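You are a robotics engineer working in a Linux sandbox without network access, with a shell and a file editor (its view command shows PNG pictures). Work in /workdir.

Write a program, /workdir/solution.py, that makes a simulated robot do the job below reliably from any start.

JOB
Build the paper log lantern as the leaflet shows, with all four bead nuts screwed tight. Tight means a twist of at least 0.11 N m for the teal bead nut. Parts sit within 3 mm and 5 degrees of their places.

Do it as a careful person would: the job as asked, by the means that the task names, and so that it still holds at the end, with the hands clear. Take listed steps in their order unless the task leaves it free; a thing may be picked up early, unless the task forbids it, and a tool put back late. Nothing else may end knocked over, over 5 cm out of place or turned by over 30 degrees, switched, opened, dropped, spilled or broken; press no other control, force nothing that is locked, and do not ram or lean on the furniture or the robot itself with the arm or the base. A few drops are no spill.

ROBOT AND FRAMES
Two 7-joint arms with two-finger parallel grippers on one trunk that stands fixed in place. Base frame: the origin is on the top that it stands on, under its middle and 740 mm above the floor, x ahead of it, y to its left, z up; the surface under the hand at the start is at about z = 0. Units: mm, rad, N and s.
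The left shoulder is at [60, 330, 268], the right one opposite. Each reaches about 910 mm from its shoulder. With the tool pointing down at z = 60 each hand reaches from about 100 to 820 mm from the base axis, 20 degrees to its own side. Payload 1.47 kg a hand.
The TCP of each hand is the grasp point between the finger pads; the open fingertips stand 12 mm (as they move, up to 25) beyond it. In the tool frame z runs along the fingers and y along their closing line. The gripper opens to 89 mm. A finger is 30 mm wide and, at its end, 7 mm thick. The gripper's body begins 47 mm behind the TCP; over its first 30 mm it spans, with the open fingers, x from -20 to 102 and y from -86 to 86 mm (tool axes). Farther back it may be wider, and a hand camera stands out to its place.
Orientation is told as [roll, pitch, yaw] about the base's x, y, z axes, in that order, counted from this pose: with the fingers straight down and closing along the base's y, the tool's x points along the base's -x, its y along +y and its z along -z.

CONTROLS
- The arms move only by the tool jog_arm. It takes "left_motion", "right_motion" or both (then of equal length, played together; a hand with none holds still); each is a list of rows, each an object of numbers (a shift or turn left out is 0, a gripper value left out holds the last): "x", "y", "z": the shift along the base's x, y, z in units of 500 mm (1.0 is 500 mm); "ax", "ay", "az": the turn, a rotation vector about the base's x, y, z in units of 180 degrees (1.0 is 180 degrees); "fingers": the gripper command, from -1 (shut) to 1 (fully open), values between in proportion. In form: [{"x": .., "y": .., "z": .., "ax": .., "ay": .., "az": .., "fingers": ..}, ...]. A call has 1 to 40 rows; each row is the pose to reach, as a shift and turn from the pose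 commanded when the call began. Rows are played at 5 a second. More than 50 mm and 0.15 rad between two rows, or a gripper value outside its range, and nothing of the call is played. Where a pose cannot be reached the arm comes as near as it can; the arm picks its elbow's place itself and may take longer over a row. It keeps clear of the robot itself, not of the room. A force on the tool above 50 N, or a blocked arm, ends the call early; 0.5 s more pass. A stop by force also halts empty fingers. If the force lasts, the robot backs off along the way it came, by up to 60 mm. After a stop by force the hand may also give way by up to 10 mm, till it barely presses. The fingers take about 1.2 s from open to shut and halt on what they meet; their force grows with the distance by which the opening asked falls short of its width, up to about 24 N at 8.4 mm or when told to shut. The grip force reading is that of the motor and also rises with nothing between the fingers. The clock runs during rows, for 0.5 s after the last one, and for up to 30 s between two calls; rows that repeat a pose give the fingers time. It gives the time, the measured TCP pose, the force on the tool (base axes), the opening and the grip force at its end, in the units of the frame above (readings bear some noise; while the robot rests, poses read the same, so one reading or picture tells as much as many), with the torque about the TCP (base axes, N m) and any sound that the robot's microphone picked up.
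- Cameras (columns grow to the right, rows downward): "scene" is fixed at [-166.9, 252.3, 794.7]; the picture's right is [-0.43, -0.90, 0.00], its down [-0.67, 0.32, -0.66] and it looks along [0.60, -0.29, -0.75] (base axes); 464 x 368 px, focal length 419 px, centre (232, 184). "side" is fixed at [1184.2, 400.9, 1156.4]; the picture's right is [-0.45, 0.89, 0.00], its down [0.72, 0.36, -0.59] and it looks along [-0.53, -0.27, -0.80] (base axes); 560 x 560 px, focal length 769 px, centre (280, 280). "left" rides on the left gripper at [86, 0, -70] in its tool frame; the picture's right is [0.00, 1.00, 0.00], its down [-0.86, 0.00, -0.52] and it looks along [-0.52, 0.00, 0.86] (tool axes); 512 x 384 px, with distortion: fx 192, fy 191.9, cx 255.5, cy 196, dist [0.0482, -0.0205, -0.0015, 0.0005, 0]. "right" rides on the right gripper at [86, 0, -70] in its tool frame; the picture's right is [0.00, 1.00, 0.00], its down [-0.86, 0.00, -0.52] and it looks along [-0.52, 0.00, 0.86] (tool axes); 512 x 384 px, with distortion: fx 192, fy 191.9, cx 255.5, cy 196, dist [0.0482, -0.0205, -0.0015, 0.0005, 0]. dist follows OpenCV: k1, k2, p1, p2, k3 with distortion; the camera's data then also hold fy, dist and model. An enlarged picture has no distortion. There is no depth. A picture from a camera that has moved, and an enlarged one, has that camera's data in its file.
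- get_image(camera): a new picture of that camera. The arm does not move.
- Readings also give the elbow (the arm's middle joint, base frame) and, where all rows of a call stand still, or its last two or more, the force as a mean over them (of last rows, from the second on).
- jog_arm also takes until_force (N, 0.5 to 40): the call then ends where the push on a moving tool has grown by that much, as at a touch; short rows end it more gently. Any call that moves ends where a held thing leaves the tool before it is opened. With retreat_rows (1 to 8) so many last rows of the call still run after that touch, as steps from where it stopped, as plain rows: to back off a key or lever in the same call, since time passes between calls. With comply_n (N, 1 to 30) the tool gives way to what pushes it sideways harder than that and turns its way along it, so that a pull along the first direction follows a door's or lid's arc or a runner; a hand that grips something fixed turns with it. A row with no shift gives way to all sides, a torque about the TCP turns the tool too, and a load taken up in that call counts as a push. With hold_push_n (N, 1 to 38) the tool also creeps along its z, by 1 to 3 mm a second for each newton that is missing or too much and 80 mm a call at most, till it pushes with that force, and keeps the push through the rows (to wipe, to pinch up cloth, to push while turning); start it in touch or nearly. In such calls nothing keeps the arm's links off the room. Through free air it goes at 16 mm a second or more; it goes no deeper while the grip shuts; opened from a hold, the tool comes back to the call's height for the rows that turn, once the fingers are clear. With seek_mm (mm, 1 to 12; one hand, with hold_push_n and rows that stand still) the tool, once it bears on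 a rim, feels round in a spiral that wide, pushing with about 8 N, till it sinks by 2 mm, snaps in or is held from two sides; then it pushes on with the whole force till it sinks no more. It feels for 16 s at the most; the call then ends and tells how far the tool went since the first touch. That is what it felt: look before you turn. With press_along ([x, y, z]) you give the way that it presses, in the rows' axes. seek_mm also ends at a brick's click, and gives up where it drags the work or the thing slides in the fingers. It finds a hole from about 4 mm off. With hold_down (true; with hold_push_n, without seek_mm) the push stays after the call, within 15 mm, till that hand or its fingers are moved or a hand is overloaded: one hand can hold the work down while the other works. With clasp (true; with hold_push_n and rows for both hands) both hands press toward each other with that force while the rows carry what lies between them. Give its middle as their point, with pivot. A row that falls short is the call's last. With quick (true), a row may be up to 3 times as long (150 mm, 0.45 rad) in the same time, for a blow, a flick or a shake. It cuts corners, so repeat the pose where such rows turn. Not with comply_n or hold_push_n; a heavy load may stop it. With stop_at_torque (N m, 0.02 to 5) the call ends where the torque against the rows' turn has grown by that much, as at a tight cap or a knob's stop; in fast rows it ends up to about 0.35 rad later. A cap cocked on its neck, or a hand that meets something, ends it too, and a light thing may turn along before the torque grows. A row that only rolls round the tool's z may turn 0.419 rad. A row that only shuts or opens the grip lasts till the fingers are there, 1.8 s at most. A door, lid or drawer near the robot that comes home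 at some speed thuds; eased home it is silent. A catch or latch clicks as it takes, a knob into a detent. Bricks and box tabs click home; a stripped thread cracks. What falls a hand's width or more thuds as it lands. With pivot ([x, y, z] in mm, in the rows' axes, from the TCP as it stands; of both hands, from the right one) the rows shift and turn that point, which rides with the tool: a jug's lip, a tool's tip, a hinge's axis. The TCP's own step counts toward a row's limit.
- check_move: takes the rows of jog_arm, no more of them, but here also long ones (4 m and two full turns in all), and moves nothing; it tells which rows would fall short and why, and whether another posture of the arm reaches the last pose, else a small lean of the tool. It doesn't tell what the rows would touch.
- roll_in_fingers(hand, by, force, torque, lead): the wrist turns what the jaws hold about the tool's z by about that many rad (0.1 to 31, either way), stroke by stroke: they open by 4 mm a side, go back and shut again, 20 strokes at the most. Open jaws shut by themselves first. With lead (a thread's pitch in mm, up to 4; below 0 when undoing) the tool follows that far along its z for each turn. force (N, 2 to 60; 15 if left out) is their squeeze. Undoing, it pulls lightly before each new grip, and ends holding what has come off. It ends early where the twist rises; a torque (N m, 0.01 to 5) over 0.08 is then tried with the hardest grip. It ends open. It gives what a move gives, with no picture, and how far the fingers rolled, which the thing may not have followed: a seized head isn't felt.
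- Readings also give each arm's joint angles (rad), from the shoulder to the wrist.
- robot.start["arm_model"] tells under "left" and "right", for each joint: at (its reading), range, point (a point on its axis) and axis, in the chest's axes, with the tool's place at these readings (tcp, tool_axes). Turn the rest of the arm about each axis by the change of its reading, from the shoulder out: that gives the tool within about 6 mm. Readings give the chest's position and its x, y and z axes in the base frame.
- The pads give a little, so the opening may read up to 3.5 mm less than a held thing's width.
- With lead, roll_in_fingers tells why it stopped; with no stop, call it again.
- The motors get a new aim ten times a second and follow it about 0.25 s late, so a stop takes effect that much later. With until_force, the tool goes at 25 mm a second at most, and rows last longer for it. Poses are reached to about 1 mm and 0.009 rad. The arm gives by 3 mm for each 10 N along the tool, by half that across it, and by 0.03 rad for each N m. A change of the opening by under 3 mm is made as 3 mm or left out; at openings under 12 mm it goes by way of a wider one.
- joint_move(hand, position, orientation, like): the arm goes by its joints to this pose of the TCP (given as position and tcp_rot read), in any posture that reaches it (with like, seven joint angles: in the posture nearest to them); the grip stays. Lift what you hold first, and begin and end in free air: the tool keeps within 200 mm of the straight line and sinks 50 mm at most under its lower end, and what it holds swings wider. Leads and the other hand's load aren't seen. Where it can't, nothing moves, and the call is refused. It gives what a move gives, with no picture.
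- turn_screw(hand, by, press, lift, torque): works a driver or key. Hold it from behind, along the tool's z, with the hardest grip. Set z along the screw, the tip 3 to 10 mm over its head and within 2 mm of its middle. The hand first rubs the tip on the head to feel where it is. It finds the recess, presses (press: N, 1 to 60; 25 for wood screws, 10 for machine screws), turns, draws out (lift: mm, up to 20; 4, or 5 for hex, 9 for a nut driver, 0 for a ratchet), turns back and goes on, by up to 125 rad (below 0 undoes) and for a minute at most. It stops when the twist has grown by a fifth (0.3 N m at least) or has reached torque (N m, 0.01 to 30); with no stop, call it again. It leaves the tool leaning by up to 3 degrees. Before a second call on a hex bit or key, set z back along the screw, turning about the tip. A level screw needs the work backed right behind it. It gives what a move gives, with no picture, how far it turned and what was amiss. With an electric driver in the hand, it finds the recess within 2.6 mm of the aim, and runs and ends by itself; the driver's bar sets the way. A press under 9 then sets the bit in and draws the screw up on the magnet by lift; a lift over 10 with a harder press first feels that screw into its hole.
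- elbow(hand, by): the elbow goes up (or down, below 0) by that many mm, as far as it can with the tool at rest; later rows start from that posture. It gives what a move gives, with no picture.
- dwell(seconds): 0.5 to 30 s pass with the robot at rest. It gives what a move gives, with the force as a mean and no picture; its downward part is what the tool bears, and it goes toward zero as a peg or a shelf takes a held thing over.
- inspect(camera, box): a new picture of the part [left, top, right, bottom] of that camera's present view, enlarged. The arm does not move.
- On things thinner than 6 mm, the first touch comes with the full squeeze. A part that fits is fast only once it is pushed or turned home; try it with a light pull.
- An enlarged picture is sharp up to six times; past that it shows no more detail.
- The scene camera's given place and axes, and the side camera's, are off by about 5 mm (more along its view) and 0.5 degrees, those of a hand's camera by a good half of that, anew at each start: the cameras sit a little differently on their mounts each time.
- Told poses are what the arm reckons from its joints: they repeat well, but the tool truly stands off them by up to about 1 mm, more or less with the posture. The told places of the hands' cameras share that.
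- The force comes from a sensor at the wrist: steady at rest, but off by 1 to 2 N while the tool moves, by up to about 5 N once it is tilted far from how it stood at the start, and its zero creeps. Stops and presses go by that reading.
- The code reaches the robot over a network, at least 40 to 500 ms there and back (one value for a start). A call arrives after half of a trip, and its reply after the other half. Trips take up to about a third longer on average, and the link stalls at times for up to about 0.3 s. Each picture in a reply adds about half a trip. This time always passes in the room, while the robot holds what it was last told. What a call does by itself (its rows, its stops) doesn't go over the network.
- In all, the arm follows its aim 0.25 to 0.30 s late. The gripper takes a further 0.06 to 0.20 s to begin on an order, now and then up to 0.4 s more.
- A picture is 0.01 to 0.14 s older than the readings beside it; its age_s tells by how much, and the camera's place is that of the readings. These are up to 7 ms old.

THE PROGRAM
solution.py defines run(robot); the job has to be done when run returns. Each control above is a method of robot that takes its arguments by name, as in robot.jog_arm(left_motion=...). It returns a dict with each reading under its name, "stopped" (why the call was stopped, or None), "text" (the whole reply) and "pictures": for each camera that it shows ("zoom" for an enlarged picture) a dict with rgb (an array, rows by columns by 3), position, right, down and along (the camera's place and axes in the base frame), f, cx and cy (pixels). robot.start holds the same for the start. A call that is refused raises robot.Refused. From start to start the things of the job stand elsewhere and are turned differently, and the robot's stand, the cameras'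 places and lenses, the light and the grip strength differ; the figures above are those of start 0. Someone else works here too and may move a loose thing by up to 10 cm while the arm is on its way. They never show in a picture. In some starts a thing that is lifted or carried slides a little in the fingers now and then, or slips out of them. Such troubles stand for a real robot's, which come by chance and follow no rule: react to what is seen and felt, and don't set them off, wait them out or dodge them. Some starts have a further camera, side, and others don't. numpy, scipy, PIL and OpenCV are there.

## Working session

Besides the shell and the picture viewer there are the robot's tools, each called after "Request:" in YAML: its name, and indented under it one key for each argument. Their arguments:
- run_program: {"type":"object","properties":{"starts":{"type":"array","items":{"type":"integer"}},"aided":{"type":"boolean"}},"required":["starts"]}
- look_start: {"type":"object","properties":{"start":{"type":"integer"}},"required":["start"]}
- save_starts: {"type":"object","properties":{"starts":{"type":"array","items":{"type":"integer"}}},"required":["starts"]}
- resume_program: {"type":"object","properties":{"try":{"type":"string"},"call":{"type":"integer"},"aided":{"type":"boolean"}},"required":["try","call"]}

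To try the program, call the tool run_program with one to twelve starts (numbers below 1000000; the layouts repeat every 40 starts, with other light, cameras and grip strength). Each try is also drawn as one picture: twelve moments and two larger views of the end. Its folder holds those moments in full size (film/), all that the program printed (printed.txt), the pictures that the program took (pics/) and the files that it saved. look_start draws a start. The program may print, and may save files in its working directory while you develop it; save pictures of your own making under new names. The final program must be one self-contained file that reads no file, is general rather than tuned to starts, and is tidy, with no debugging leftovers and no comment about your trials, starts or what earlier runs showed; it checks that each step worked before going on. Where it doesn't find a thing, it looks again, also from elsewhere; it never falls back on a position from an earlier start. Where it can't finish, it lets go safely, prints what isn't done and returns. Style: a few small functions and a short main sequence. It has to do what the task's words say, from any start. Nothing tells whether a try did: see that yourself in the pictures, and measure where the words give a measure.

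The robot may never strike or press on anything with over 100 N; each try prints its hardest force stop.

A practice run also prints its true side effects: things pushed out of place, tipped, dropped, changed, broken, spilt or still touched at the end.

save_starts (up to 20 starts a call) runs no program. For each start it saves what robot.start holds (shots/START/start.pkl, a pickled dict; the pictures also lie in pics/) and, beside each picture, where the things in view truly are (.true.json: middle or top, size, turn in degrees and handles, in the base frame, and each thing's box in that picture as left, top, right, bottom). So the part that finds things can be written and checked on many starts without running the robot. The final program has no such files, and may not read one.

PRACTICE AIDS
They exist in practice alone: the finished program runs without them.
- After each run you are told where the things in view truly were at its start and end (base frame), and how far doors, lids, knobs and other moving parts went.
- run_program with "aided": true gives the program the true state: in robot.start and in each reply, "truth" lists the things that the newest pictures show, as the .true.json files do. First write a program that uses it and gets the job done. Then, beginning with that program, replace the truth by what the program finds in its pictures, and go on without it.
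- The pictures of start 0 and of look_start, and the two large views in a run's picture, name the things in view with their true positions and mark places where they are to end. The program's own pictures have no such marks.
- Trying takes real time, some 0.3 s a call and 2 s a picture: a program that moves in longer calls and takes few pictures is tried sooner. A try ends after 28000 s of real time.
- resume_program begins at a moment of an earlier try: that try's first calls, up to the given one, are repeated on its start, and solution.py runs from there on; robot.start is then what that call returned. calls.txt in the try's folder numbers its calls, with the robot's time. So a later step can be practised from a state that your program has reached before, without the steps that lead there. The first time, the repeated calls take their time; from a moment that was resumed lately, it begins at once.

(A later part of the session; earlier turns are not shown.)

```bash
cd /workdir; cat src/60_plan.py src/70_look.py
```

```text
# ---------------------------------------------------------------- what is known, and planning

GRIPS = {       # width, height of the fingertips and of the touch over the part's foot, room on each side when open
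    "light": (38, 6.5, 11, 6), "shade": (54, 28, 45, 7), "gold": (18, 1.5, 8, 5), "brown": (18, 1.5, 8, 5),
    "frame": (11, 40, 52, 8), "nut": (25, 3, 8, 5), "base": (5, 48, 68, 8)}
LOGS = ("gold", "brown")
OBLONG = LOGS + ("frame", "base")
HIGH = 150.0    # how far the hand backs off from a grip before it travels
STRIDE = 120.0  # a load is carried in stages of this length, which keeps it slow
TILTS = (0.0, 0.15, 0.3, 0.42, 0.54, 0.66, 0.78, 0.9)


class Part:
    def __init__(self, kind, T):
        self.kind, self.T = kind, T
        self.trust, self.sharpness = 0.0, 0.0       # how sure it is that the part is there, and just where
        self.pieces = SOLIDS[kind] + MARKS[kind]    # what gives its edges in a picture

    @property
    def clouds(self):
        return [apply(self.T, piece) for piece in SOLIDS[self.kind]]


def open_width(kind):
    return GRIPS[kind][0] + 2 * GRIPS[kind][3]


def part_balls(kind):
    clouds = [np.stack([piece.min(0), piece.max(0)], 1) for piece in SOLIDS[kind]]
    return np.vstack([fill(spans, np.clip(np.ptp(spans, axis=1).min() / 2, 6, 13)) for spans in clouds])


def grasps(kind, tilts):
    """Poses of the tool, in the part's frame, that grip a part."""
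    width, floor, touch, _ = GRIPS[kind]
    half, poses = open_width(kind) / 2 + 7, []
    for tilt in tilts:
        for heading in np.arange(24 if tilt else 1 if kind in OBLONG else 12) * np.pi / 12:
            lean = np.array([np.cos(heading), np.sin(heading), 0])
            z = lean * np.sin(tilt) - (0, 0, np.cos(tilt))
            y = np.cross(z, (1, 0, 0) if kind in OBLONG else lean)
            if abs(y[2]) > {"frame": 1, "base": 0.01}.get(kind, 0.22):
                continue
            for y in (y / np.linalg.norm(y), -y / np.linalg.norm(y)):
                G = np.eye(4)
                G[:3, :3] = np.c_[np.cross(y, z), y, z]
                height = floor - apply(G, block((-16, 16), (-half, half), [tip_depth(width)]))[:, 2].min()
                pad = G[:3, 0] * np.clip(-25 * G[2, 0], -8, 8)
                pad += z * (touch - height - pad[2]) / z[2]
                poses.append(shifted(G, -pad[0], -pad[1], height))
    return np.array(poses)


def backed(T, distance):
    return T @ pose((0, 0, -distance))


class Bench:
    """The two arms and what is known of the things round them."""

    def __init__(self, robot):
        self.robot, self.readings = robot, dict(robot.start)
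        self.arms = [Arm(robot, name, self.readings) for name in ("left", "right")]
        self.cameras = list(robot.start["pictures"])
        self.leaflet, self.base = None, None
        self.room = []      # obstacles that stay
        self.loose = []     # parts on the table
        self.built = []     # parts on the base, in its frame

    def other(self, arm):
        return self.arms[arm is self.arms[0]]

    def trusted(self):
        return [part for part in self.loose if part.trust > 0.6]

    def placed(self, step):
        return Part(step.kind, self.base.T @ step.T)

    def lantern(self):
        return [self.base] + [self.placed(step) for step in self.built] if self.base else []

    def parts(self, but=None):
        return [part for part in self.loose + self.lantern() if part is not but]

    def obstacles(self, but=None):
        return self.room + [b for part in self.parts(but) for b in bulk(part.kind, part.T)]

    def gaps(self, arm, q, hand, obstacles, other=None):
        """For each posture, the gap from the hand to the obstacles; the arm and the robot itself count as nearer."""
        hands, arms = carried(arm.chain.tool(q), hand), arm_balls(arm.chain, q)
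        other = self.other(arm).balls(self.other(arm).resting if other is None else other)
        coarse = hands[:, hand[:, 3] > 6]
        return np.min([clearance(hands, obstacles), clearance(arms[:, 3:], obstacles) - 10,
                       ball_clearance(coarse, np.vstack([other, arm.column])) - 12, ball_clearance(arms, other) - 15], 0)

    def choose(self, arm, goals, hand, obstacles, bonus=0.0, rise=HIGH):
        """Of the goals for the tool, the one that is best reached along the tool's z.
        Gives its score, its index and the posture at the start of that way; None if there is none."""
        backs = np.array([0, 0.07, 0.16, 0.3, 0.5, 0.75, 1]) * rise
        ways = np.stack([backed(goals, back) for back in backs], 1)
        low, found = arm.chain.postures(goals, 0.0)
        index = np.flatnonzero(found & (np.abs(low[:, 6]) < 2.85))
        if not len(index):
            return None
        q, found = arm.chain.postures(ways[index].reshape(-1, 4, 4), 0.0)
        gaps = np.where(found, self.gaps(arm, q, hand, obstacles), -99).reshape(len(index), -1).min(1)
        q = q.reshape(len(index), -1, 7)
        gaps[np.abs(np.diff(q, axis=1)).max((1, 2)) > 0.8] = -99
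        room = arm.chain.room(low[index])
        scores = np.minimum(gaps, 6) + 0.1 * np.minimum(gaps, 20) + 8 * np.minimum(room, 0.5) - \
            0.2 * np.abs(q[:, -1, 6] - arm.q[6]) + np.broadcast_to(bonus, len(goals))[index]
        best = np.where(gaps > 1, scores, -np.inf).argmax()
        return (scores[best], index[best], q[best, -1]) if gaps[best] > 1 else None

    def plan_grip(self, arm, part, tilts):
        """The best grasp of a part: its score, the tool's pose in the part's frame and the posture to start from."""
        candidates = grasps(part.kind, tilts)
        if len(tilts) > 1 and part.kind in LOGS:
            candidates = np.vstack([flat(x, 0, 0, skew) @ candidates for x in (0, -42, 42) for skew in (0, -0.3, 0.3)])
        obstacles = self.obstacles(part)
        if part.kind == "base":
            candidates = np.vstack([flat(x, y, 0, np.arctan2(x, -y)) @ candidates for x, y in CORNERS])
            obstacles += bulk("base", part.T)
        leans = np.arccos(-candidates[:, 2, 2].clip(-1, 1)) + 10 * candidates[:, 2, 1] ** 2
        if part.kind in LOGS:
            leans += np.abs(candidates[:, 0, 3]) / 200 + 2 * np.abs(candidates[:, 0, 1])
        found = self.choose(arm, part.T @ candidates, hand_balls(open_width(part.kind)), obstacles, -10 * leans)
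        return found and (found[0], candidates[found[1]], found[2])

    def rest_posture(self, arm):
        """A posture far from the work, to which the arm can swing clear of the room."""
        headings, work = np.arange(-2.0, 0.7, 0.1), (self.leaflet @ flat(0, -250))[:3, 3]
        q = np.array([arm.chain.raised(heading, 0.0, reach) for heading in headings for reach in (260, 320, 380)])
        balls = np.concatenate([arm_balls(arm.chain, q)[:, 3:], carried(arm.chain.tool(q), HAND_BALLS)], 1)
        room, now = clearance(balls, self.room), np.abs(headings - arm.q[0]).argmin()
        way = [room.reshape(-1, 3).max(1)[min(k, now):max(k, now) + 1].min() for k in range(len(headings))]
        busy = post(self.other(arm).chain.shoulder + (0, 0, 150), work + (0, 0, 400), 100)
        away = np.linalg.norm(arm.chain.tool(q)[:, :2, 3] - work[:2], axis=1)
        room = 3 * room + 12 * np.minimum(room, 15) + 5 * np.repeat(way, 3)
        return q[(room + ball_clearance(balls, busy) + 0.5 * away).argmax()]

    def rest(self, arm):
        if np.abs(arm.resting - arm.q)[:6].max() > 0.1:
            self.travel(arm, arm.resting)

    def travel(self, arm, q):
        """Go to a posture by a clear way, over higher postures if need be."""
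        hand, obstacles = hand_balls(arm.opening), self.obstacles()
        if arm.held:
            hand = np.vstack([hand, carried(arm.held.T, part_balls(arm.held.kind))])

        def gap(*route):
            way = np.vstack([np.linspace(a, b, 16) for a, b in zip(route, route[1:])])
            return self.gaps(arm, way, hand, obstacles, self.other(arm).q).min()

        routes = [[q]]
        for reach in (380, 260):
            first, last = (arm.chain.raised(end[0], end[6], reach) for end in (arm.q, q))
            routes += [[first, q], [last, q], [first, last, q], [first, np.r_[last[:6], first[6]], last, q]]
        enough = min(12, gap(arm.q, arm.q) - 2, gap(q, q) - 2)
        route = max(routes, key=lambda route: min(enough, gap(arm.q, *route)))
        if gap(arm.q, *route) < min(-4, gap(arm.q, arm.q) - 2):
            raise Trouble("there is no clear way for the arm")
        for goal in route:
            length = np.linalg.norm(difference(arm.tool, arm.chain.tool(goal[None])[0])[0])
            stages = max(abs(goal[0] - arm.q[0]) / 1.1, length / STRIDE if arm.held else 0)
            for between in np.linspace(arm.q, goal, int(stages) + 2)[1:]:
                arm.swing_to(between)


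# ---------------------------------------------------------------- looking

COUNTS = {"base": 1, "frame": 1, "shade": 1, "gold": 4, "brown": 4, "light": 1, "nut": 4}
NAMES = {"base": "base", "frame": "top frame", "shade": "shade", "gold": "gold log", "brown": "brown log",
         "light": "tea light", "nut": "bead nut"}
OUTLOOKS = (((-150, -280, 2.4), (150, -280, 0)),     # in the leaflet's frame, each with a turn of the wrist
            ((350, -150, -2.4), (300, -450, 1.2), (-300, -450, -1.2), (-350, -150, 0)))
BALL = 1.1 * lathe([(0, -1), (0.7, -0.7), (1, 0), (0.7, 0.7), (0, 1)], n=8)


def wide_view(bench, camera, picture=None):
    """A whole picture, with what the robot and the leaflet hide in it marked."""
    view = View(picture or bench.robot.get_image(camera=camera)["pictures"][camera])
    balls = [MAST_BALLS]
    for arm in bench.arms:
        if arm.name == camera:
            view.mount, view.hiding = arm.mount, arm.in_own_view()
        balls.append(arm.balls(arm.q)[:len(arm.column) + 14 if arm.name == camera else None])
    view.hiding += [ball[:3] + BALL * ball[3] for ball in np.vstack(balls)
                    if (ball[:3] - view.camera[:3, 3]) @ view.camera[:3, 2] > 1.3 * ball[3]]
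    return view


def covers(part, T, margin):
    """Whether a place lies on a part's footprint."""
    return (np.abs((inv(part.T) @ T)[:2, 3]) < np.array(FOOTPRINTS[part.kind][1:3]) + margin).all()


def note(bench, view, chart, weight):
    """Bring the loose parts up to date with a view. Sightings raise the trust in a part, misses lower it."""
    view.hiding.append(apply(bench.leaflet, np.vstack([block((-228, 228), (-14, 200), [0]),
                                                       block((-228, 228), (125, 160), [285])])))
    if bench.base:
        view.hiding.append(np.vstack([cloud for part in bench.lantern() for cloud in part.clouds]))
    for kind in COUNTS:
        unseen = [part for part in bench.loose if part.kind == kind]
        for T, score in spot(view, kind, chart):
            x, y = (inv(bench.leaflet) @ T)[:2, 3]
            plates = [part for part in bench.loose if part.kind in ("base", "frame") and part.kind != kind]
            if abs(x) > 600 or not -640 < y < 120 or any(covers(part, T, 8) for part in plates if part.trust > 0.2):
                continue
            part = min(unseen, key=lambda part: apart(part.T, T), default=None)
            if part and apart(part.T, T) < 26:
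                unseen.remove(part)
            else:
                part = Part(kind, T)
                bench.loose.append(part)
            if weight * score > part.sharpness or apart(part.T, T) > 8 / weight ** 2:
                part.T, part.sharpness = T, weight * score
            part.trust = min(1.0, part.trust + weight * (score - 0.45) * 2)
        for part in unseen:
            cloud = part.clouds[0][::3]
            uv = view.project(cloud)
            others = [cloud for other in bench.loose if other is not part and other.trust > 0.2 for cloud in other.clouds]
            if chart.holds(cloud) and view.contains(uv, 6).all() and \
                    view.sample(view.cover(view.hiding + others), uv[None]).max() < cloud[:, 2].max() + 5:
                part.trust -= weight * 1.2
    bench.loose = [part for part in bench.loose if part.trust > 0]


def missing(bench):
    """The kinds of which fewer parts are known than there must be."""
    return [kind for kind, count in COUNTS.items()
            if sum(part.kind == kind for part in bench.lantern() + bench.trusted()) < count]


def whole_table(bench):
    return Chart(apply(bench.leaflet, np.array([[0, -260, 0]]))[0], 600, 4)


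def look_out(bench, arm, place, spin):
    """Hold a hand high over a place, or towards it. Tells whether there was a way."""
    x, y = place[:2] - arm.chain.shoulder[:2]
    try:
        bench.rest(bench.other(arm))
        bench.travel(arm, arm.chain.raised(np.arctan2(y, x) * arm.chain.signs[0], spin, np.clip(np.hypot(x, y), 280, 520)))
    except Trouble:
        return False
    return True


def survey(bench):
    """Look over the table, from more and more places, till every part is known."""
    for arm in bench.arms:
        bench.rest(arm)
    for camera in bench.cameras:
        note(bench, wide_view(bench, camera), whole_table(bench), 0.5)
    for outlooks in OUTLOOKS:
        for arm in bench.arms:
            for x, y, spin in outlooks:
                if missing(bench) and look_out(bench, arm, (bench.leaflet @ flat(x, y))[:3, 3], spin):
                    note(bench, wide_view(bench, arm.name), whole_table(bench), 0.7)


def glance(bench, arm, part):
    """Look at the table round a part. Gives the part as it lies now, even if it was moved."""
    old = part.T
    note(bench, wide_view(bench, arm.name), Chart(old[:2, 3], 210, 3), 1.0)
    near = [other for other in bench.trusted() if other.kind == part.kind and apart(other.T, old) < 150]
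    if not near:
        raise Trouble(f"the {NAMES[part.kind]} is gone from its place")
    return min(near, key=lambda other: apart(other.T, old))


def close_view(arm, part, others):
    """An enlarged picture of a part, with what the hand's load and the other parts hide in it marked."""
    view = arm.look(np.vstack(part.clouds))
    view.hiding += Part(arm.held.kind, arm.tool @ arm.held.T).clouds if arm.held else []
    view.others = [cloud for other in others if other is not part and apart(other.T, part.T) < 250
                   for cloud in other.clouds]
    return view


def locate(view, part, reach=7.0):
    """Where a view shows a part that lies flat, and the share of its outline that fits."""
    oblong = part.kind in OBLONG
    start = search_edges(view, part.pieces, part.T, reach, reach / 70 * oblong)
    T, share = fit([view], part.pieces, [start], LYING if oblong else ROUND)
    SHOW("locate", view, part, T, share)
    return flat(T[0, 3], T[1, 3], part.T[2, 3], yaw_of(T)), share


def measure(bench, arm, part):
    """Fit the place of a part on the table in an enlarged picture."""
    T, share = locate(close_view(arm, part, bench.parts()), part)
    if share < 0.5:
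        raise Trouble(f"the {NAMES[part.kind]} is not where it was seen")
    part.T, part.sharpness = T, 2.0


def lantern_edges(stack, shown):
    """The pieces, in the base's frame, of the base under a stack and of the parts shown on it."""
    low = max([PLATE] + [part.T[2, 3] for part in stack if part.kind in OBLONG])
    return SOLIDS["base"][:1] + MARKS["base"] + [np.maximum(rod, (-99, -99, low)) for rod in RODS] + \
        [apply(part.T, piece) for part in shown for piece in SOLIDS[part.kind] + MARKS[part.kind][4:]]


def measure_base(bench, arm):
    """Fit the place of the base in an enlarged picture, first with all that is on it, then by what has no play.
    Unless the next part is in the hand, it may be on it too. Tells whether the base was there."""
    base, stack = Part("base", bench.base.T), STEPS[:len(bench.built) + (not arm.held)]
    view = close_view(arm, base, bench.loose + [bench.placed(part) for part in stack[:1] + stack[len(bench.built):]])
    base.pieces, fits = lantern_edges(stack, bench.built[1:]), []
    for reach, yaw in ((4.0, 0.0), (12.0, 0.0), (12.0, -0.2), (12.0, 0.2), (20.0, 0.0)):
        base.T = bench.base.T @ flat(0, 0, 0, yaw)
        fits.append(locate(view, base, reach))
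        if fits[0][1] > 0.55 and apart(fits[0][0], bench.base.T) < 2:
            break
    T, share = max(fits, key=lambda found: found[1])
    bench.base.trust = float(share > (0.4 if apart(T, bench.base.T) < 2.5 else 0.48))
    if bench.base.trust:
        view.others += [cloud for part in bench.built[:10] for cloud in Part(part.kind, T @ part.T).clouds]
        T = fit([view], lantern_edges(stack, bench.built[10:]), [T], LYING, windows=(1.5, 1.2))[0]
        bench.base.T = flat(T[0, 3], T[1, 3], 0, yaw_of(T))
    return bench.base.trust


def find_base(bench):
    """Look from above for the base, with what is built on it, round its last place."""
    old, chart = bench.base.T, Chart(bench.base.T[:2, 3], 240, 3)
    top = max([PLATE] + [part.T[2, 3] + 8 for part in bench.built if part.kind in OBLONG])
    for arm in sorted(bench.arms, key=lambda arm: apart(arm.tool, old)):
        for spin in (0.0, 2.4, -2.4):
            if look_out(bench, arm, old[:3, 3], spin):
                for T, score in spot(wide_view(bench, arm.name), "lantern", chart, 0.5, (5, top)):
                    LOG_("   lantern", T[:2, 3].round(), round(np.degrees(yaw_of(T))), score)
                    bench.base.T = T @ flat(0, 0, 0, np.round(yaw_of(inv(T) @ old) / (np.pi / 2)) * np.pi / 2)
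                    if measure_base(bench, arm):
                        return
                bench.base.T = old
    raise Trouble("the base is nowhere to be seen")


def along_grain(view, T):
    """The base's pose, turned so that its x runs along the grain of its wood."""
    xy = Chart((0, 0), 58, 1).xy
    uv = view.project(apply(T, np.dstack([xy, np.full(xy.shape[:2], PLATE)])))
    grey = cv2.GaussianBlur(np.log(view.sample(view.rgb, uv).sum(2) + 20.0), (0, 0), 1.5)
    wood = view.contains(uv) & (view.sample(view.cover(view.hiding + view.others), uv) <= -99)
    across, along = (np.median(np.abs(slope[wood])) for slope in np.gradient(grey))
    LOG_("   grain", across / along)
    return T if across > along else T @ flat(0, 0, 0, np.pi / 2)


def measure_held(arm):
    """Fit the place of a held part in the tool's frame. Its height and tilt there change only on clear evidence."""
    held = arm.held
    view = arm.look(np.vstack(Part(held.kind, arm.tool @ held.T).clouds))
    part, spin = Part(held.kind, arm.tool @ held.T), 0.03 if held.kind in OBLONG else 1e-4
    firm, *slid = (fit([view], part.pieces, [search_edges(view, part.pieces, shifted(part.T, z=-sink), 4.0, 0)],
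                       (5, 2, 3 * give, 0.03 * give, 0.06 * give, spin))
                   for sink, give in ((0, 0.08), (0, 1), (3, 1), (6, 1), (9, 1), (12, 1)))
    slid = max(slid, key=lambda found: found[1])
    T, share = slid if slid[1] > firm[1] + 0.15 else firm
    SHOW("held", view, part, T, share)
    LOG_("   slid", round(firm[1], 2), round(slid[1], 2), (inv(part.T) @ slid[0])[:3, 3].round(1))
    if share < 0.55 or tilt_of(T) > 0.06:
        raise Trouble(f"the {NAMES[held.kind]} has shifted in the fingers")
    held.T = inv(arm.tool) @ (T if held.kind in OBLONG else flat(*T[:3, 3], yaw_of(T)))


def calibrate(bench, arm, base):
    """Find how the hand's camera sits, from pictures of a large part taken at several turns of the wrist."""
    bench.rest(bench.other(arm))
    for part in [base] + [part for part in bench.trusted() if part.kind == "frame"]:
        goals = np.array([part.T @ flat(0, 0, 165, yaw) @ DOWN for yaw in np.arange(24) * np.pi / 12])
        q, found = arm.chain.postures(goals, 0.0)
        q = q[found & (bench.gaps(arm, q, hand_balls(88), bench.obstacles()) > 12) & (np.abs(q[:, 6]) < 2.7)]
        if len(q) > 8 and np.ptp(q[:, 6]) > 2.8:
            break
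    else:
        return
    views, starts = [], []
    for posture in q[q[:, 6].argsort()][np.linspace(0, len(q) - 1, 3).astype(int)]:
        bench.travel(arm, posture)
        views.append(close_view(arm, part, bench.parts()))
        part.T = locate(views[-1], part, 12.0)[0]
        starts.append(part.T)
    T, share = fit(views, part.pieces, starts, LYING, MOUNT, (4, 4, 3, 2, 1.5, 1.2))
    LOG_("calibration", arm.name, part.kind, share, views[0].mount[:3, 3].round(2), np.degrees(Rotation.from_matrix(views[0].mount[:3, :3]).as_rotvec()).round(2))
    if share > 0.5:
        arm.mount, part.T = views[0].mount, flat(T[0, 3], T[1, 3], 0, yaw_of(T))
```

```bash
cd /workdir; cat src/80_work.py src/85_build.py; cat trace.py; cat build.sh
```

```text
# ---------------------------------------------------------------- handling parts

STEPS = [Part("light", flat(0, 0, PLATE)), Part("shade", flat(0, 0, PLATE))] + \
        [Part(("gold", "brown")[layer % 2], flat(0, 0, PLATE + layer * LOG, layer % 2 * np.pi / 2) @ flat(0, side))
         for layer in range(4) for side in (PITCH, -PITCH)] + \
        [Part("frame", flat(0, 0, PLATE + 4 * LOG))] + \
        [Part("nut", flat(x, y, PLATE + 4 * LOG + FRAME)) for x, y in CORNERS]
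SHADE_TOP = PLATE + 60
THREAD = 90.0   # the height of a nut's foot as its thread begins
HOVER = 190.0       # the tool's height while it waits over the base
CRAMPED = 260.0     # nearer to a shoulder than this, neither arm can work on the base
UPRIGHT = (0.0,)


def grips(arm, kind):
    return -3 < arm.opening - GRIPS[kind][0] < 2.5 and arm.reading("finger_force") > 4


def check_grip(arm):
    if not grips(arm, arm.held.kind):
        raise Trouble(f"the {NAMES[arm.held.kind]} is not in the fingers")


def pick(bench, arm, part, tilts):
    """Take a part from the table."""
    bench.rest(bench.other(arm))
    arm.fingers(open_width(part.kind))
    for looks in range(4):
        plan = bench.plan_grip(arm, part, tilts)
        if not plan:
            raise Trouble(f"the {NAMES[part.kind]} is out of this hand's reach")
        if looks and np.abs(plan[2] - arm.q).max() < 0.15:
            break
        bench.travel(arm, plan[2])
        part = glance(bench, arm, part)
    G = plan[1]
    arm.move(backed(part.T @ G, 70))
    measure(bench, arm, part)
    arm.move(backed(part.T @ G, 40))
    arm.move(part.T @ G, 4.0, until_force=5)
    arm.fingers(GRIPS[part.kind][0] - (4 if part.kind == "shade" else 10))
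    if not grips(arm, part.kind):
        arm.fingers(open_width(part.kind))
        raise Trouble(f"the fingers did not shut on the {NAMES[part.kind]}")
    bench.loose.remove(part)
    G = shifted(G, z=arm.tool[2, 3] - (part.T @ G)[2, 3])
    arm.held = Part(part.kind, inv(G) if part.kind in OBLONG else inv(G) @ flat(0, 0, 0, yaw_of(G)))
    arm.move(backed(arm.aim, HIGH), 15.0)
    check_grip(arm)


def distances(places, arm):
    return np.linalg.norm(places[..., :2] - arm.chain.shoulder[:2], axis=-1)


def free_places(bench, arm, taker):
    """Clear places for a held part, ahead of the mast and in easy reach of both arms; the best first."""
    kind = arm.held.kind
    places = apply(bench.leaflet, block(np.arange(-450, 451, 25), np.arange(-530, -70, 25), [0]))
    others = MAST + [obstacle for part in bench.parts() for obstacle in bulk(part.kind, part.T)]
    balls = np.c_[places + (0, 0, 8), np.full(len(places), np.hypot(*FOOTPRINTS[kind][1:3]))]
    room = clearance(balls[:, None], others)
    usable = (room > (-25 if kind in OBLONG else 10)) & (places[:, 0] > (220 if kind == "base" else 130))
    for each in bench.arms:
        usable &= distances(places, each) > (CRAMPED + 20 if kind == "base" else 180)
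    strain = sum(np.maximum(0, np.abs(distances(places, each) - 450) - 110) for each in {arm, taker})
    scores = np.minimum(room, 45) - 0.2 * strain - 0.02 * np.linalg.norm(places - arm.tool[:3, 3], axis=1)
    return places[usable][np.argsort(-scores[usable])[:60]]


def plan_rest_place(bench, arm, takers):
    """A place for the held part, from which one of the takers can lift it with an upright hand; and a posture over it."""
    kind = arm.held.kind
    load = np.vstack([hand_balls(open_width(kind)), carried(arm.held.T, part_balls(kind) + (0, 0, 12, 10))])
    for taker in takers:
        for x, y, _ in free_places(bench, arm, taker):
            places = np.array([flat(x, y, 0, yaw) for yaw in np.arange(12) * np.pi / 6])
            plan = bench.choose(arm, places @ inv(arm.held.T), load, bench.obstacles())
            if plan and (kind == "base" or bench.plan_grip(taker, Part(kind, places[plan[1]]), UPRIGHT)):
                return Part(kind, places[plan[1]]), plan[2]
    raise Trouble(f"there is no place to put the {NAMES[kind]} down")


def set_down(bench, arm, takers):
    part, q = plan_rest_place(bench, arm, takers)
    bench.travel(arm, q)
    check_grip(arm)
    goal = part.T @ inv(arm.held.T)
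    arm.move(backed(goal, 40), 10.0, until_force=6)
    arm.jog(goal, 2.5, until_force=4)
    arm.fingers(open_width(part.kind))
    arm.held, part.trust = None, 1.0
    bench.loose.append(part)
    arm.move(backed(arm.aim, HIGH), 15.0)


def heights(step):
    """How high a part's foot is where it can first touch the lantern, and where it is let go.
    Logs slide the last of the way, since the fingers don't fit between them and the shade."""
    seat = step.T[2, 3]
    return {"light": (PLATE + 4, seat), "shade": (PLATE + 4, seat), "frame": (ROD_TOP, seat),
            "nut": (ROD_TOP, THREAD)}.get(step.kind, (ROD_TOP, SHADE_TOP + 1))


def plan_stroke(bench, arm, step):
    """The postures, in the order of tightening, of the widest clear turn of the hand round a nut."""
    q, found = arm.chain.postures(np.array([bench.base.T @ step.T @ flat(0, 0, 30, yaw) @ DOWN for yaw in (0, 3)]), 0.0)
    q = np.c_[np.tile(q[found.argmax(), :6], (25, 1)), np.linspace(-2.4, 2.4, 25) * arm.chain.signs[6]]
    clear = found.any() & (bench.gaps(arm, q, HAND_BALLS, bench.obstacles()) > 2)
    runs = [np.append(clear[k:], False).argmin() for k in range(len(q))]
    return q[np.argmax(runs):][:max(runs)]


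def plan_place(bench, arm, step):
    """The best way to bring a part to its place: score, the part's pose on the base, the posture to start from."""
    held = arm.held.T if arm.held else inv(grasps(step.kind, UPRIGHT)[0])
    yaws = np.arange(0, 6.2, np.pi if step.kind in OBLONG else np.pi / 12)
    if step.kind == "nut":
        stroke = plan_stroke(bench, arm, step)
        if len(stroke) < 9:
            return None
        yaws = [yaw_of(inv(bench.base.T) @ tool @ held) for tool in arm.chain.tool(stroke[:-5][:8])]
    places = np.array([shifted(step.T, z=heights(step)[1] - step.T[2, 3]) @ flat(0, 0, 0, yaw) for yaw in yaws])
    goals = bench.base.T @ places @ inv(held)
    found = bench.choose(arm, goals, hand_balls(GRIPS[step.kind][0] + 8), bench.obstacles(), rise=HOVER - goals[0, 2, 3])
    return found and (found[0], places[found[1]], found[2])


def able_arms(bench, step):
    arms = [arm for arm in bench.arms if plan_place(bench, arm, step)]
    if not arms:
        raise Trouble("no hand reaches the base")
    return arms


def fetch(bench, step):
    """Get a part for a step into a hand that can fit it; one that lies awkwardly is first put down elsewhere."""
    builders = able_arms(bench, step)
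    for arms, tilts in ((builders, UPRIGHT), (bench.arms, TILTS), (builders, UPRIGHT)):
        plans = [(plan[0] + 2 * (np.abs(arm.q - arm.resting)[:6].max() > 0.1) + (arm in builders), arm, part)
                 for part in bench.trusted() if part.kind == step.kind
                 for arm in arms for plan in [bench.plan_grip(arm, part, tilts)] if plan]
        if plans:
            _, arm, part = max(plans, key=lambda plan: plan[0])
            LOG_("FETCH", step.kind, arm.name, part.T[:2, 3], len(tilts))
            pick(bench, arm, part, tilts)
            if tilts is UPRIGHT:
                return arm
            set_down(bench, arm, sorted(builders, key=lambda builder: builder is not arm))
    raise Trouble(f"no hand reaches a {NAMES[step.kind]}")


# ---------------------------------------------------------------- building

def hover(bench, arm, step):
    """Bring a hand over the place of a step. Gives the turn that the part is to have on the base."""
    plan = plan_place(bench, arm, step)
    if not plan:
        raise Trouble("the base is out of reach")
    bench.rest(bench.other(arm))
    bench.travel(arm, plan[2])
    return yaw_of(plan[1])


def overlook(bench, arm, step):
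    """Measure the base from where the hand's camera sees the rods past the fingers and their load."""
    if step.kind != "nut":
        over = bench.base.T[:3, 3] - 45 * (step.kind == "frame" and bool(arm.held)) * arm.aim[:3, 0]
        arm.jog(shifted(arm.aim, *(over - arm.aim[:3, 3])[:2]))
    if not measure_base(bench, arm):
        raise Trouble("the base is not where it was seen")


def height_of_load(arm):
    check_grip(arm)
    return (arm.tool @ arm.held.T)[2, 3]


def insert(bench, arm, step):
    """Bring the held part down into its seat or onto its rods, feeling for the way in if it bears on a rim."""
    yaw, (entry, release) = hover(bench, arm, step), heights(step)

    def goal(z):
        return bench.base.T @ flat(*step.T[:2, 3], z, yaw) @ inv(arm.held.T)

    for _ in range(4):
        check_grip(arm)
        overlook(bench, arm, step)
        measure_held(arm)
        arm.move(goal(height_of_load(arm)))
        arm.move(goal(ROD_TOP + 8), 12.0)
        if arm.jog(goal(entry + 4), 4.0, until_force=6):
            arm.jog(goal(release - 0.5), 1.2, until_force=4)
        LOG_("   seat", step.kind, round(height_of_load(arm) - release, 2))
        if abs(height_of_load(arm) - entry - 1) < 2.8:
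            arm.jog(arm.aim, hold_push_n=4, seek_mm=3)
            LOG_("   seek", round(height_of_load(arm) - release, 2), [v for k, v in arm.readings.items() if arm.name + " tool went" in k])
        if release + 1.8 < height_of_load(arm) < entry - 1.8:
            arm.jog(shifted(arm.aim, z=release - height_of_load(arm)), 1.2, until_force=10)
            LOG_("   push", round(height_of_load(arm) - release, 2))
        if height_of_load(arm) < release + 1.8:
            return
        arm.move(shifted(arm.aim, z=HOVER - arm.aim[2, 3]), 8.0)
    bench.base.trust = 0.0
    raise Trouble(f"the {NAMES[step.kind]} does not go in")


def tighten(arm, idle):
    """Turn a seated nut on in short steps till it has twice borne a twist well over the one asked for.
    The hand bears down more and more, so that the lantern does not turn along."""
    twists = [0.0, 0.0]
    while len(twists) < 10 and np.mean(sorted(twists)[-2:]) < 0.175:
        arm.play(np.array([0, 0, -0.5]), arm.aim[:3, 2] * 0.12, 2)
        twists.append(arm.reading("moment")[2] - idle)
    LOG_("   twists", round(idle, 2), arm.reading("contact_force")[2], np.round(twists[2:], 2).tolist())
    return np.mean(sorted(twists)[-2:]) > 0.14


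def screw(bench, arm, step, nut):
    """Run a nut down its rod, stroke by stroke, and tighten it. The fingertips stay well over the frame."""
    first, last = plan_stroke(bench, arm, step)[[0, -1], 6] * arm.chain.signs[6]
    axis = np.r_[nut[:2, 3], step.T[2, 3] + 5 + tip_depth(GRIPS["nut"][0])]
    arm.roll(1.0)
    seated = False
    for _ in range(int(60 / (last - first)) + 3):
        arm.fingers(GRIPS["nut"][0] + 8)
        arm.held = None
        arm.move(flat(*axis, yaw_of(arm.aim @ DOWN)) @ DOWN, 10.0)
        arm.roll(first - arm.spin)
        idle = arm.reading("moment")[2]
        arm.fingers(0)
        if not grips(arm, "nut"):
            break
        arm.jog(shifted(arm.aim, z=-2.5 if seated else -1))
        if seated and tighten(arm, idle):
            return
        if not seated:
            arm.roll(last - arm.spin, stop_at_torque=0.08)
        seated = not seated and bool(arm.readings["stopped"])
        LOG_("   turned", arm.spin - first, seated)
    raise Trouble("the bead nut does not come tight")


def let_go(arm, kind):
    arm.fingers(GRIPS[kind][0] + 8)
    arm.held = None
    arm.jog(shifted(arm.aim, z=HOVER - arm.aim[2, 3]), 10.0)


def sighting(bench, arm, step, rises=(0,)):
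    """Where the hand's camera shows the part of a step in its place, or so much higher; None if it does not."""
    overlook(bench, arm, step)
    fits = []
    for rise in rises:
        part = Part(step.kind, shifted(bench.base.T @ step.T, z=rise))
        T, share = locate(close_view(arm, part, bench.parts()), part, 2.5)
        LOG_("   CONFIRM", step.kind, rise, round(share, 2), round(apart(T, part.T), 1))
        fits += [(share, T)] * int(share > 0.45 and apart(T, part.T) < 3.5)
    return max(fits, key=lambda fit: fit[0])[1] if fits else None


def press_home(bench, arm, step):
    """Feel for a log's top with shut fingers, which frees one that hangs on the rods. Tells whether it is down."""
    top = bench.base.T @ flat(*step.T[:2, 3] * 1.05, step.T[2, 3] + LOG + tip_depth(0))
    goal = flat(*top[:3, 3], yaw_of(arm.aim @ DOWN)) @ DOWN
    arm.fingers(0)
    arm.move(shifted(goal, z=arm.aim[2, 3] - goal[2, 3]))
    arm.jog(shifted(goal, z=-6), 4.0, until_force=10)
    high = arm.tool[2, 3] - goal[2, 3]
    LOG_("   pressed", high)
    arm.move(shifted(arm.aim, z=HOVER - arm.aim[2, 3]), 10.0)
    return abs(high) < 3.5


def record(bench, arm, step):
    """Count a step as done. From then on its part belongs to the base."""
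    bench.built.append(step)
    if step.kind == "light":
        bench.base.T = along_grain(close_view(arm, bench.base, bench.parts()), bench.base.T)


def add_part(bench, step):
    """Do one step of the leaflet. A part that is missed on the table may be in its place already."""
    place = None
    if step.kind in missing(bench):
        arm = able_arms(bench, step)[0]
        arm.fingers(open_width(step.kind))
        hover(bench, arm, step)
        place = sighting(bench, arm, step, (0, 3, 6) if step.kind == "nut" else (0,))
    if place is None:
        if step.kind in missing(bench):
            survey(bench)
        arm = fetch(bench, step)
        insert(bench, arm, step)
        place = arm.tool @ arm.held.T
    if step.kind == "nut":
        screw(bench, arm, step, place)
    let_go(arm, step.kind)
    if sighting(bench, arm, step) is None and not (step.kind in LOGS and press_home(bench, arm, step)):
        raise Trouble(f"the {NAMES[step.kind]} does not sit in its place")
    record(bench, arm, step)


# ---------------------------------------------------------------- getting ready, and going on after a trouble

def find_room(bench):
    """Find the leaflet, which tells how the table and the walls stand, and from that where the arms can wait."""
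    views = [wide_view(bench, camera, picture) for camera, picture in bench.robot.start["pictures"].items()]
    bench.leaflet, score = spot_leaflet(views, Chart((350, 0), 700, 8))
    LOG_("leaflet", score)
    for view in views:
        note(bench, view, whole_table(bench), 0.5)
    furnish(bench)


def furnish(bench):
    balls = carried(inv(bench.leaflet), np.vstack([arm.balls(arm.q) for arm in bench.arms]))
    bench.room = MAST + room_bulk(bench.leaflet, wall=max(190, (balls[:, 1] + balls[:, 3]).max() + 18))
    for arm in bench.arms:
        arm.resting = bench.rest_posture(arm)


def loose_base(bench):
    if missing(bench):
        survey(bench)
    bases = [part for part in bench.trusted() if part.kind == "base"]
    if not bases:
        raise Trouble("the base is nowhere to be seen")
    return max(bases, key=lambda part: part.trust)


def prepare(bench):
    """Find the parts, calibrate the hands' cameras and, if the base has no room round it, carry it off by a rod."""
    base = loose_base(bench)
    for arm in bench.arms:
        if arm.mount is UNKNOWN:
            calibrate(bench, arm, base)
    arms = sorted(bench.arms, key=lambda arm: distances(base.T[:3, 3], arm))
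    carriers = [arm for arm in arms if bench.plan_grip(arm, base, TILTS)]
    if distances(base.T[:3, 3], arms[0]) < CRAMPED and carriers:
        pick(bench, carriers[0], base, TILTS)
        set_down(bench, carriers[0], arms)
    bench.base = loose_base(bench)
    bench.loose = [part for part in bench.loose if part.kind != "base"]


def recover(bench):
    """Lift the hands, find the base again if it has moved, and put down what the hands still hold."""
    for arm in bench.arms:
        if arm.held and not grips(arm, arm.held.kind):
            arm.held = None
        if not arm.held and arm.reading("finger_force") > 4:
            arm.fingers(arm.opening + 8)
        if arm.aim[2, 3] < 170:
            arm.jog(backed(arm.aim, HOVER - arm.aim[2, 3]), 10.0)
    if bench.base and not bench.base.trust:
        find_base(bench)
    for arm in bench.arms:
        if arm.held:
            set_down(bench, arm, [arm, bench.other(arm)])


def withdraw(bench):
    for arm in bench.arms:
        bench.rest(arm)


def attempt(bench, task, *arguments, after_trouble=False):
    """Try a task till it works, a few times at most. Tells whether it did."""
    for _ in range(6):
        try:
            if after_trouble:
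                recover(bench)
            task(bench, *arguments)
            return True
        except Trouble as trouble:
            print("trouble:", trouble)
            LOG_("TROUBLE", trouble)
            after_trouble = True
    return False


def run(robot):
    bench = Bench(robot)
    find_room(bench)
    done = attempt(bench, prepare) and all(attempt(bench, add_part, step) for step in STEPS)
    attempt(bench, withdraw, after_trouble=not done)
    print("the lantern is built" if done else "not done: " + ", ".join(NAMES[s.kind] for s in STEPS[len(bench.built):]))


import os
def LOG_(*a):
    with open("trace.txt", "a") as f:
        print(*a, file=f)


def TRACE(arm, control, arguments, reply):
    n = arm.name
    rows = arguments.get(n + "_motion")
    what = f"{len(rows)} rows to {np.round([rows[-1].get(k, 0) * 500 for k in 'xyz'], 1)} f={rows[-1].get('fingers')}" if rows else ""
    opts = {k: v for k, v in arguments.items() if not k.endswith("_motion") and k not in ("hand", "like", "position", "orientation")}
    extra = {k: v for k, v in reply.items() if not k.startswith(("left_", "right_", "chest", "time_s", "stopped", "text", "pict", "truth", "left joints", "right joints"))}
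    LOG_(f"  [{reply.get('time_s')}] {n[0]} {control} {what} {opts or ''} -> {reply.get('stopped') or ''} p={reply.get(n + '_position')} r={reply.get(n + '_tcp_rot')} F={reply.get(n + '_contact_force')} M={reply.get(n + '_moment')} w={reply.get(n + '_grip_width')}/{reply.get(n + '_finger_force')} {extra or ''}")


SHOWN = [0]
def SHOW(tag, view, part, T, share):
    SHOWN[0] += 1
    d = inv(part.T) @ T
    LOG_(f"  #{SHOWN[0]} {tag} {part.kind} share={share:.2f} at {T[:3, 3].round(1)} yaw={np.degrees(yaw_of(T)):.1f} moved {d[:3, 3].round(2)} {np.degrees(Rotation.from_matrix(d[:3, :3]).as_rotvec()).round(1)}")
    im = view.rgb.copy()
    for u in edge_profiles(view, part.pieces, T, 1.)[2]:
        cv2.circle(im, tuple(int(v) for v in u.round()), 1, (255, 0, 255), -1)
    os.makedirs("fits", exist_ok=True)
    import pickle
    pickle.dump(dict(tag=tag, kind=part.kind, T0=part.T, T=T, share=share, pieces=part.pieces, view={**view.__dict__, "rgb": cv2.imencode(".jpg", view.rgb[..., ::-1], [1, 97])[1]}), open(f"fits/{SHOWN[0]:03d}.pkl", "wb"))
    cv2.imwrite(f"fits/{SHOWN[0]:03d}_{tag}_{part.kind}.jpg", im[..., ::-1])


_recover = recover
def recover(bench):
    for arm in bench.arms:
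        if arm.aim[2, 3] < 400:
            truth = bench.robot.get_image(camera=arm.name).get("truth")
            if truth:
                LOG_("   TRUTH", [(t["name"][-9:], t.get("centre"), t.get("yaw"), t.get("tilt")) for t in truth if t.get("tilt") or np.hypot(*(t.get("centre", [0, 0])[:2] - arm.aim[:2, 3])) < 200])
    _recover(bench)
#!/bin/bash
# development build: sources + tracing + an optional experiment that overrides run
cd /workdir; cat src/*.py trace.py $1 > solution.py; python -m py_compile solution.py
```

```bash
cd /workdir; cat t6.py; cat t7.py; cat sim.py; cat sm.py; cat exp_drop.py; ls runs | tail -40
```

```text
from sim import *
import tracemalloc,time
s,th=load(14); f=Fake(s); b=f.b=Bench(f); b.leaflet=L[14]; furnish(b)
p=Part('gold',flat(400,0,0,1)); b.loose=[p]
tracemalloc.start(); t=time.time(); b.plan_grip(b.arms[0],p,TILTS); print('peak MB',tracemalloc.get_traced_memory()[1]/1e6,time.time()-t); tracemalloc.stop()
for dx in (0,5,10,20,30):
  o=[]
  for yaw in (72,79,86):
    p=Part('gold',flat(857+dx,55,0,np.radians(yaw))); b.loose=[p]
    o.append(''.join(str(int(bool(b.plan_grip(a,p,TILTS)))) for a in b.arms))
  print(dx,o)
from tools import *
out=[]
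for st in (1000,1004,1012):
    fs=sorted(glob.glob(f'runs/024_start{st}/pics/*.png'),key=lambda f:int(f.split('/')[-1].split('_')[0]))
    for a,b,c in zip(fs,fs[1:],fs[2:]):
        if b.endswith('scene.png') and c.endswith('zoom.png') and int(b.split('/')[-1].split('_')[0])>20: out.append((a,c)); print(a,c)
montage([c for a,c in out],'pics/m.png',4,400)
pickle.dump(out,open('toppled.pkl','wb'))
from tools import *; from dbg import *
import time,sys
g=src(); L=pickle.load(open('leaf.pkl','rb'))
log=[]
g.update(LOG_=lambda *a: log.append(a) if a[0] in('FETCH','TROUBLE') else None, TRACE=lambda *a:None, SHOW=lambda *a:None, OFFSET=np.zeros(2))
g.update(glance=lambda b,a,p:p, measure=lambda *a:None, measure_base=lambda *a:True, measure_held=lambda *a:None, calibrate=lambda *a:None,
  grips=lambda *a:True, tighten=lambda *a:True, along_grain=lambda v,T:T, close_view=lambda *a:None, locate=lambda v,p,r=0:(p.T,1.), survey=lambda b:None, print=lambda *a:None)
globals().update({k:v for k,v in g.items() if k not in('print','__builtins__')})
class Fake:
    class Refused(Exception): pass
    def __init__(s,start): s.start=start; s.calls=0; s.worst=(99,); s.r={}
    def put(s,arm,q,check=True):
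        T=arm.chain.tool(q[None])[0]; n=arm.name
        return {n+'_joint angles':q,n+'_position':T[:3,3],n+'_tcp_rot':Rotation.from_matrix((T@DOWN)[:3,:3]).as_euler('xyz'),'stopped':None,'text':'',n+'_moment':np.zeros(3)}
    def joint_move(s,hand,like,**k):
        s.calls+=1; return s.put(s.b.arms[hand=='right'],np.array(like))
    def jog_arm(s,left_motion=None,right_motion=None,**k):
        s.calls+=1
        arm=s.b.arms[left_motion is None]; rows=left_motion or right_motion; q=arm.q[None]; T0=arm.tool; out={}
        for r in rows[::4]+rows[-1:]:
            T=pose(T0[:3,3]+500*np.array([r[c] for c in 'xyz']),np.pi*np.array([r['a'+c] for c in 'xyz'])); T[:3,:3]=T[:3,:3]@T0[:3,:3]
            q2,ok=arm.chain.solve(T[None],q,12)
            if not ok[0] or arm.chain.room(q2)[0]<-0.05: log.append(('IKFAIL',arm.name,T[:3,3].round(),q2.round(1))); break
            q=q2
        if 'fingers' in rows[0]: out[arm.name+'_grip_width']=max((rows[0]['fingers']+1)*44.35,0)
        out.update(s.put(arm,q[0]))
        if 'stop_at_torque' in k: out['stopped']='torque'
        return out
def simulate(i,jitter=0):
    s,th=load(i); f=Fake(s); b=f.b=Bench(f); b.leaflet=L[i]; log.clear(); rng=np.random.default_rng(i+jitter)
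    for t in th:
        p=Part(KIND[t['name']],flat(*t['centre'][:2],0,np.radians(t['yaw']))); b.loose.append(p); p.trust=1
    furnish(b)
    for a in b.arms: b.readings.update(f.put(a,a.q)); a.aim=a.tool
    miss=missing(b); n=len(th)
    steps=[x for k,x in enumerate(STEPS)]
    g['missing']=lambda b:[]
    old=[p for p in b.loose if p.kind=='base'][0].T
    attempt(b,withdraw); ok=attempt(b,prepare)
    for st in STEPS:
        if not ok: break
        if not any(p.kind==st.kind for p in b.loose): b.built.append(st); continue
        ok=attempt(b,add_part,st)
    return b,ok,old,miss
if __name__=='__main__':
  for i in eval(sys.argv[1]):
    t0=time.time(); b,ok,old,miss=simulate(i)
    seq=''.join((a[2][0].upper() if a[4]>1 else a[2][0]) for a in log if a[0]=='FETCH')
    print(i,'OK' if ok else 'FAIL at %d'%len(b.built),seq,'base',old[:2,3].round(),b.base and apart(old,b.base.T)>5 and b.base.T[:2,3].round(),miss,b.robot.calls,round(time.time()-t0),sorted({str(a[1:]) for a in log if a[0]!='FETCH'})[:4],flush=True)
import sys,glob,re
for d in sorted(glob.glob(f'runs/{sys.argv[1]}*')):
    out=''
    for l in open(d+'/trace.txt'):
        w=l.split()
        if l.startswith('  ['): t=w[0]; continue
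        if not w: continue
        if w[0]=='FETCH': out+=f" {w[1][:2].upper()}{w[2][0]}{'*' if w[-1]!='1' else ''}"
        elif w[0]=='seat': out+='' if float(w[2])<1.8 else f"s{float(w[2]):.0f}"
        elif w[0] in('seek','push','pressed'): out+=f"{w[0]}{float(w[1]):.0f}"
        elif w[0]=='slid' and float(w[2])>float(w[1])+.15: out+='(slid '+' '.join(w[1:])+')'
        elif w[0]=='CONFIRM' and (float(w[3])<.65 or float(w[4])>2): out+=f"(c{w[3]},{w[4]})"
        elif w[0]=='twists': out+='t'+l.split(',')[-1].strip(' ]\n')
        elif w[0]=='TROUBLE': out+=f" <<{t} {' '.join(w[1:])[:95]}>>"
        elif w[0]=='calibration': out+=f" cal{float(w[3]):.2f}"
        elif w[0] in('grain','leaflet'): out+=f" {w[0][0]}{float(w[1]):.1f}"
        elif w[0]=='NOTE': out+=f" <{' '.join(w[1:])}>"
    print(d[5:],t,out,'\n')


_run = run
def run(robot):
    start = int(os.getcwd().split("start")[-1])
    if start < 1000:
        return _run(robot)
    bench = Bench(robot); find_room(bench); attempt(bench, prepare)
    rng = np.random.default_rng(start)
    names = {"gold": "gold", "brown": "brown", "nut": "nut", "light": "light", "shade": "shade", "frame": "frame"}
    todo = [(k, h, v) for k in ("nut", "gold", "light", "shade", "nut", "brown", "frame") for h, v in ((60, 20), (150, 20), (150, 45))]
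    for kind, h, v in todo:
        try:
            plans = [(plan[0] + 5 * (np.abs(arm.q - arm.resting)[:6].max() > 0.1), arm, part) for part in bench.trusted() if part.kind == kind
                     for arm in bench.arms for plan in [bench.plan_grip(arm, part, UPRIGHT)] if plan]
            if not plans:
                continue
            _, arm, part = max(plans, key=lambda p: p[0])
            pick(bench, arm, part, UPRIGHT)
            part, q = plan_rest_place(bench, arm, [arm])
            bench.travel(arm, q)
            a = rng.random() * 6.3; d = np.array([np.cos(a), np.sin(a), 0]) * v
            goal = shifted(part.T @ inv(arm.held.T), *(-2.2 * d[:2]), 150)
            arm.move(goal); arm.jog(shifted(goal, z=h - 150), 10.0, until_force=4)
            rows = [dict(x=d[0] * k / 500, y=d[1] * k / 500) for k in (1, 2, 3, 4, 4)]
            rows[2]["fingers"] = (GRIPS[kind][0] + 6) / 44.35 - 1
            arm.call("jog_arm", arm.aim, **{arm.name + "_motion": rows}); arm.held = None
            arm.jog(shifted(part.T @ flat(0, 0, 200, yaw_of(inv(part.T) @ arm.aim @ DOWN)) @ DOWN))
            truth = robot.get_image(camera=arm.name)["truth"] + robot.get_image(camera="scene")["truth"]
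            known = [p.T[:2, 3] for p in bench.loose if p.kind == kind]
            ts = [t for t in truth if names[kind] in t["name"] and all(np.hypot(*(t["centre"][:2] - k)) > 12 for k in known)]
            t = min(ts, key=lambda t: np.hypot(*(t["centre"][:2] - part.T[:2, 3])), default=None)
            LOG_("DROP", kind, h, v * 5, t and (np.round(t["centre"][:2] - part.T[:2, 3]).tolist(), t["centre"][2], t["size"], t["tilt"]))
            if t:
                new = Part(kind, flat(*t["centre"][:2], 0, np.radians(t["yaw"]))); new.trust = 0.5 if t["tilt"] else 1.0
                if not t["tilt"]:
                    bench.loose.append(new)
                else:
                    arm.look(np.vstack(new.clouds))
        except Trouble as trouble:
            LOG_("TROUBLE", trouble)
            try:
                recover(bench)
            except Trouble as trouble:
                LOG_("TROUBLE", trouble)
007_start0
008_start12
009_start12
010_start12
011_start12
012_start12
013_start12
014_start12
015_start12
016_start12
017_start12
018_start12
019_start12
020_start12
021_start0
021_start12
021_start3
021_start4
022_start0
022_start7
023_start41
023_start42
023_start43
023_start44
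023_start45
023_start46
023_start48
023_start54
024_start1000
024_start1004
024_start1012
024_start42
024_start49
024_start50
024_start51
024_start53
024_start54
024_start55
024_start56
024_start57
```

```bash
cd /workdir; cp -r src src_024; python - <<'E'
import re
p='src/60_plan.py'; s=open(p).read()
s=s.replace("TILTS = (0.0, 0.15, 0.3, 0.42, 0.54, 0.66, 0.78, 0.9)","TILTS = (0.0, 0.15, 0.3, 0.45, 0.6, 0.75, 0.9, 1.05)")
s=s.replace("for x in (0, -42, 42)","for x in (0, -50, 50)")
open(p,'w').write(s)
E
python t6.py
```

```text
peak MB 158.048064 6.358572959899902
0 ['01', '01', '10']
5 ['01', '01', '10']
10 ['01', '00', '00']
20 ['00', '00', '00']
30 ['00', '00', '00']
```

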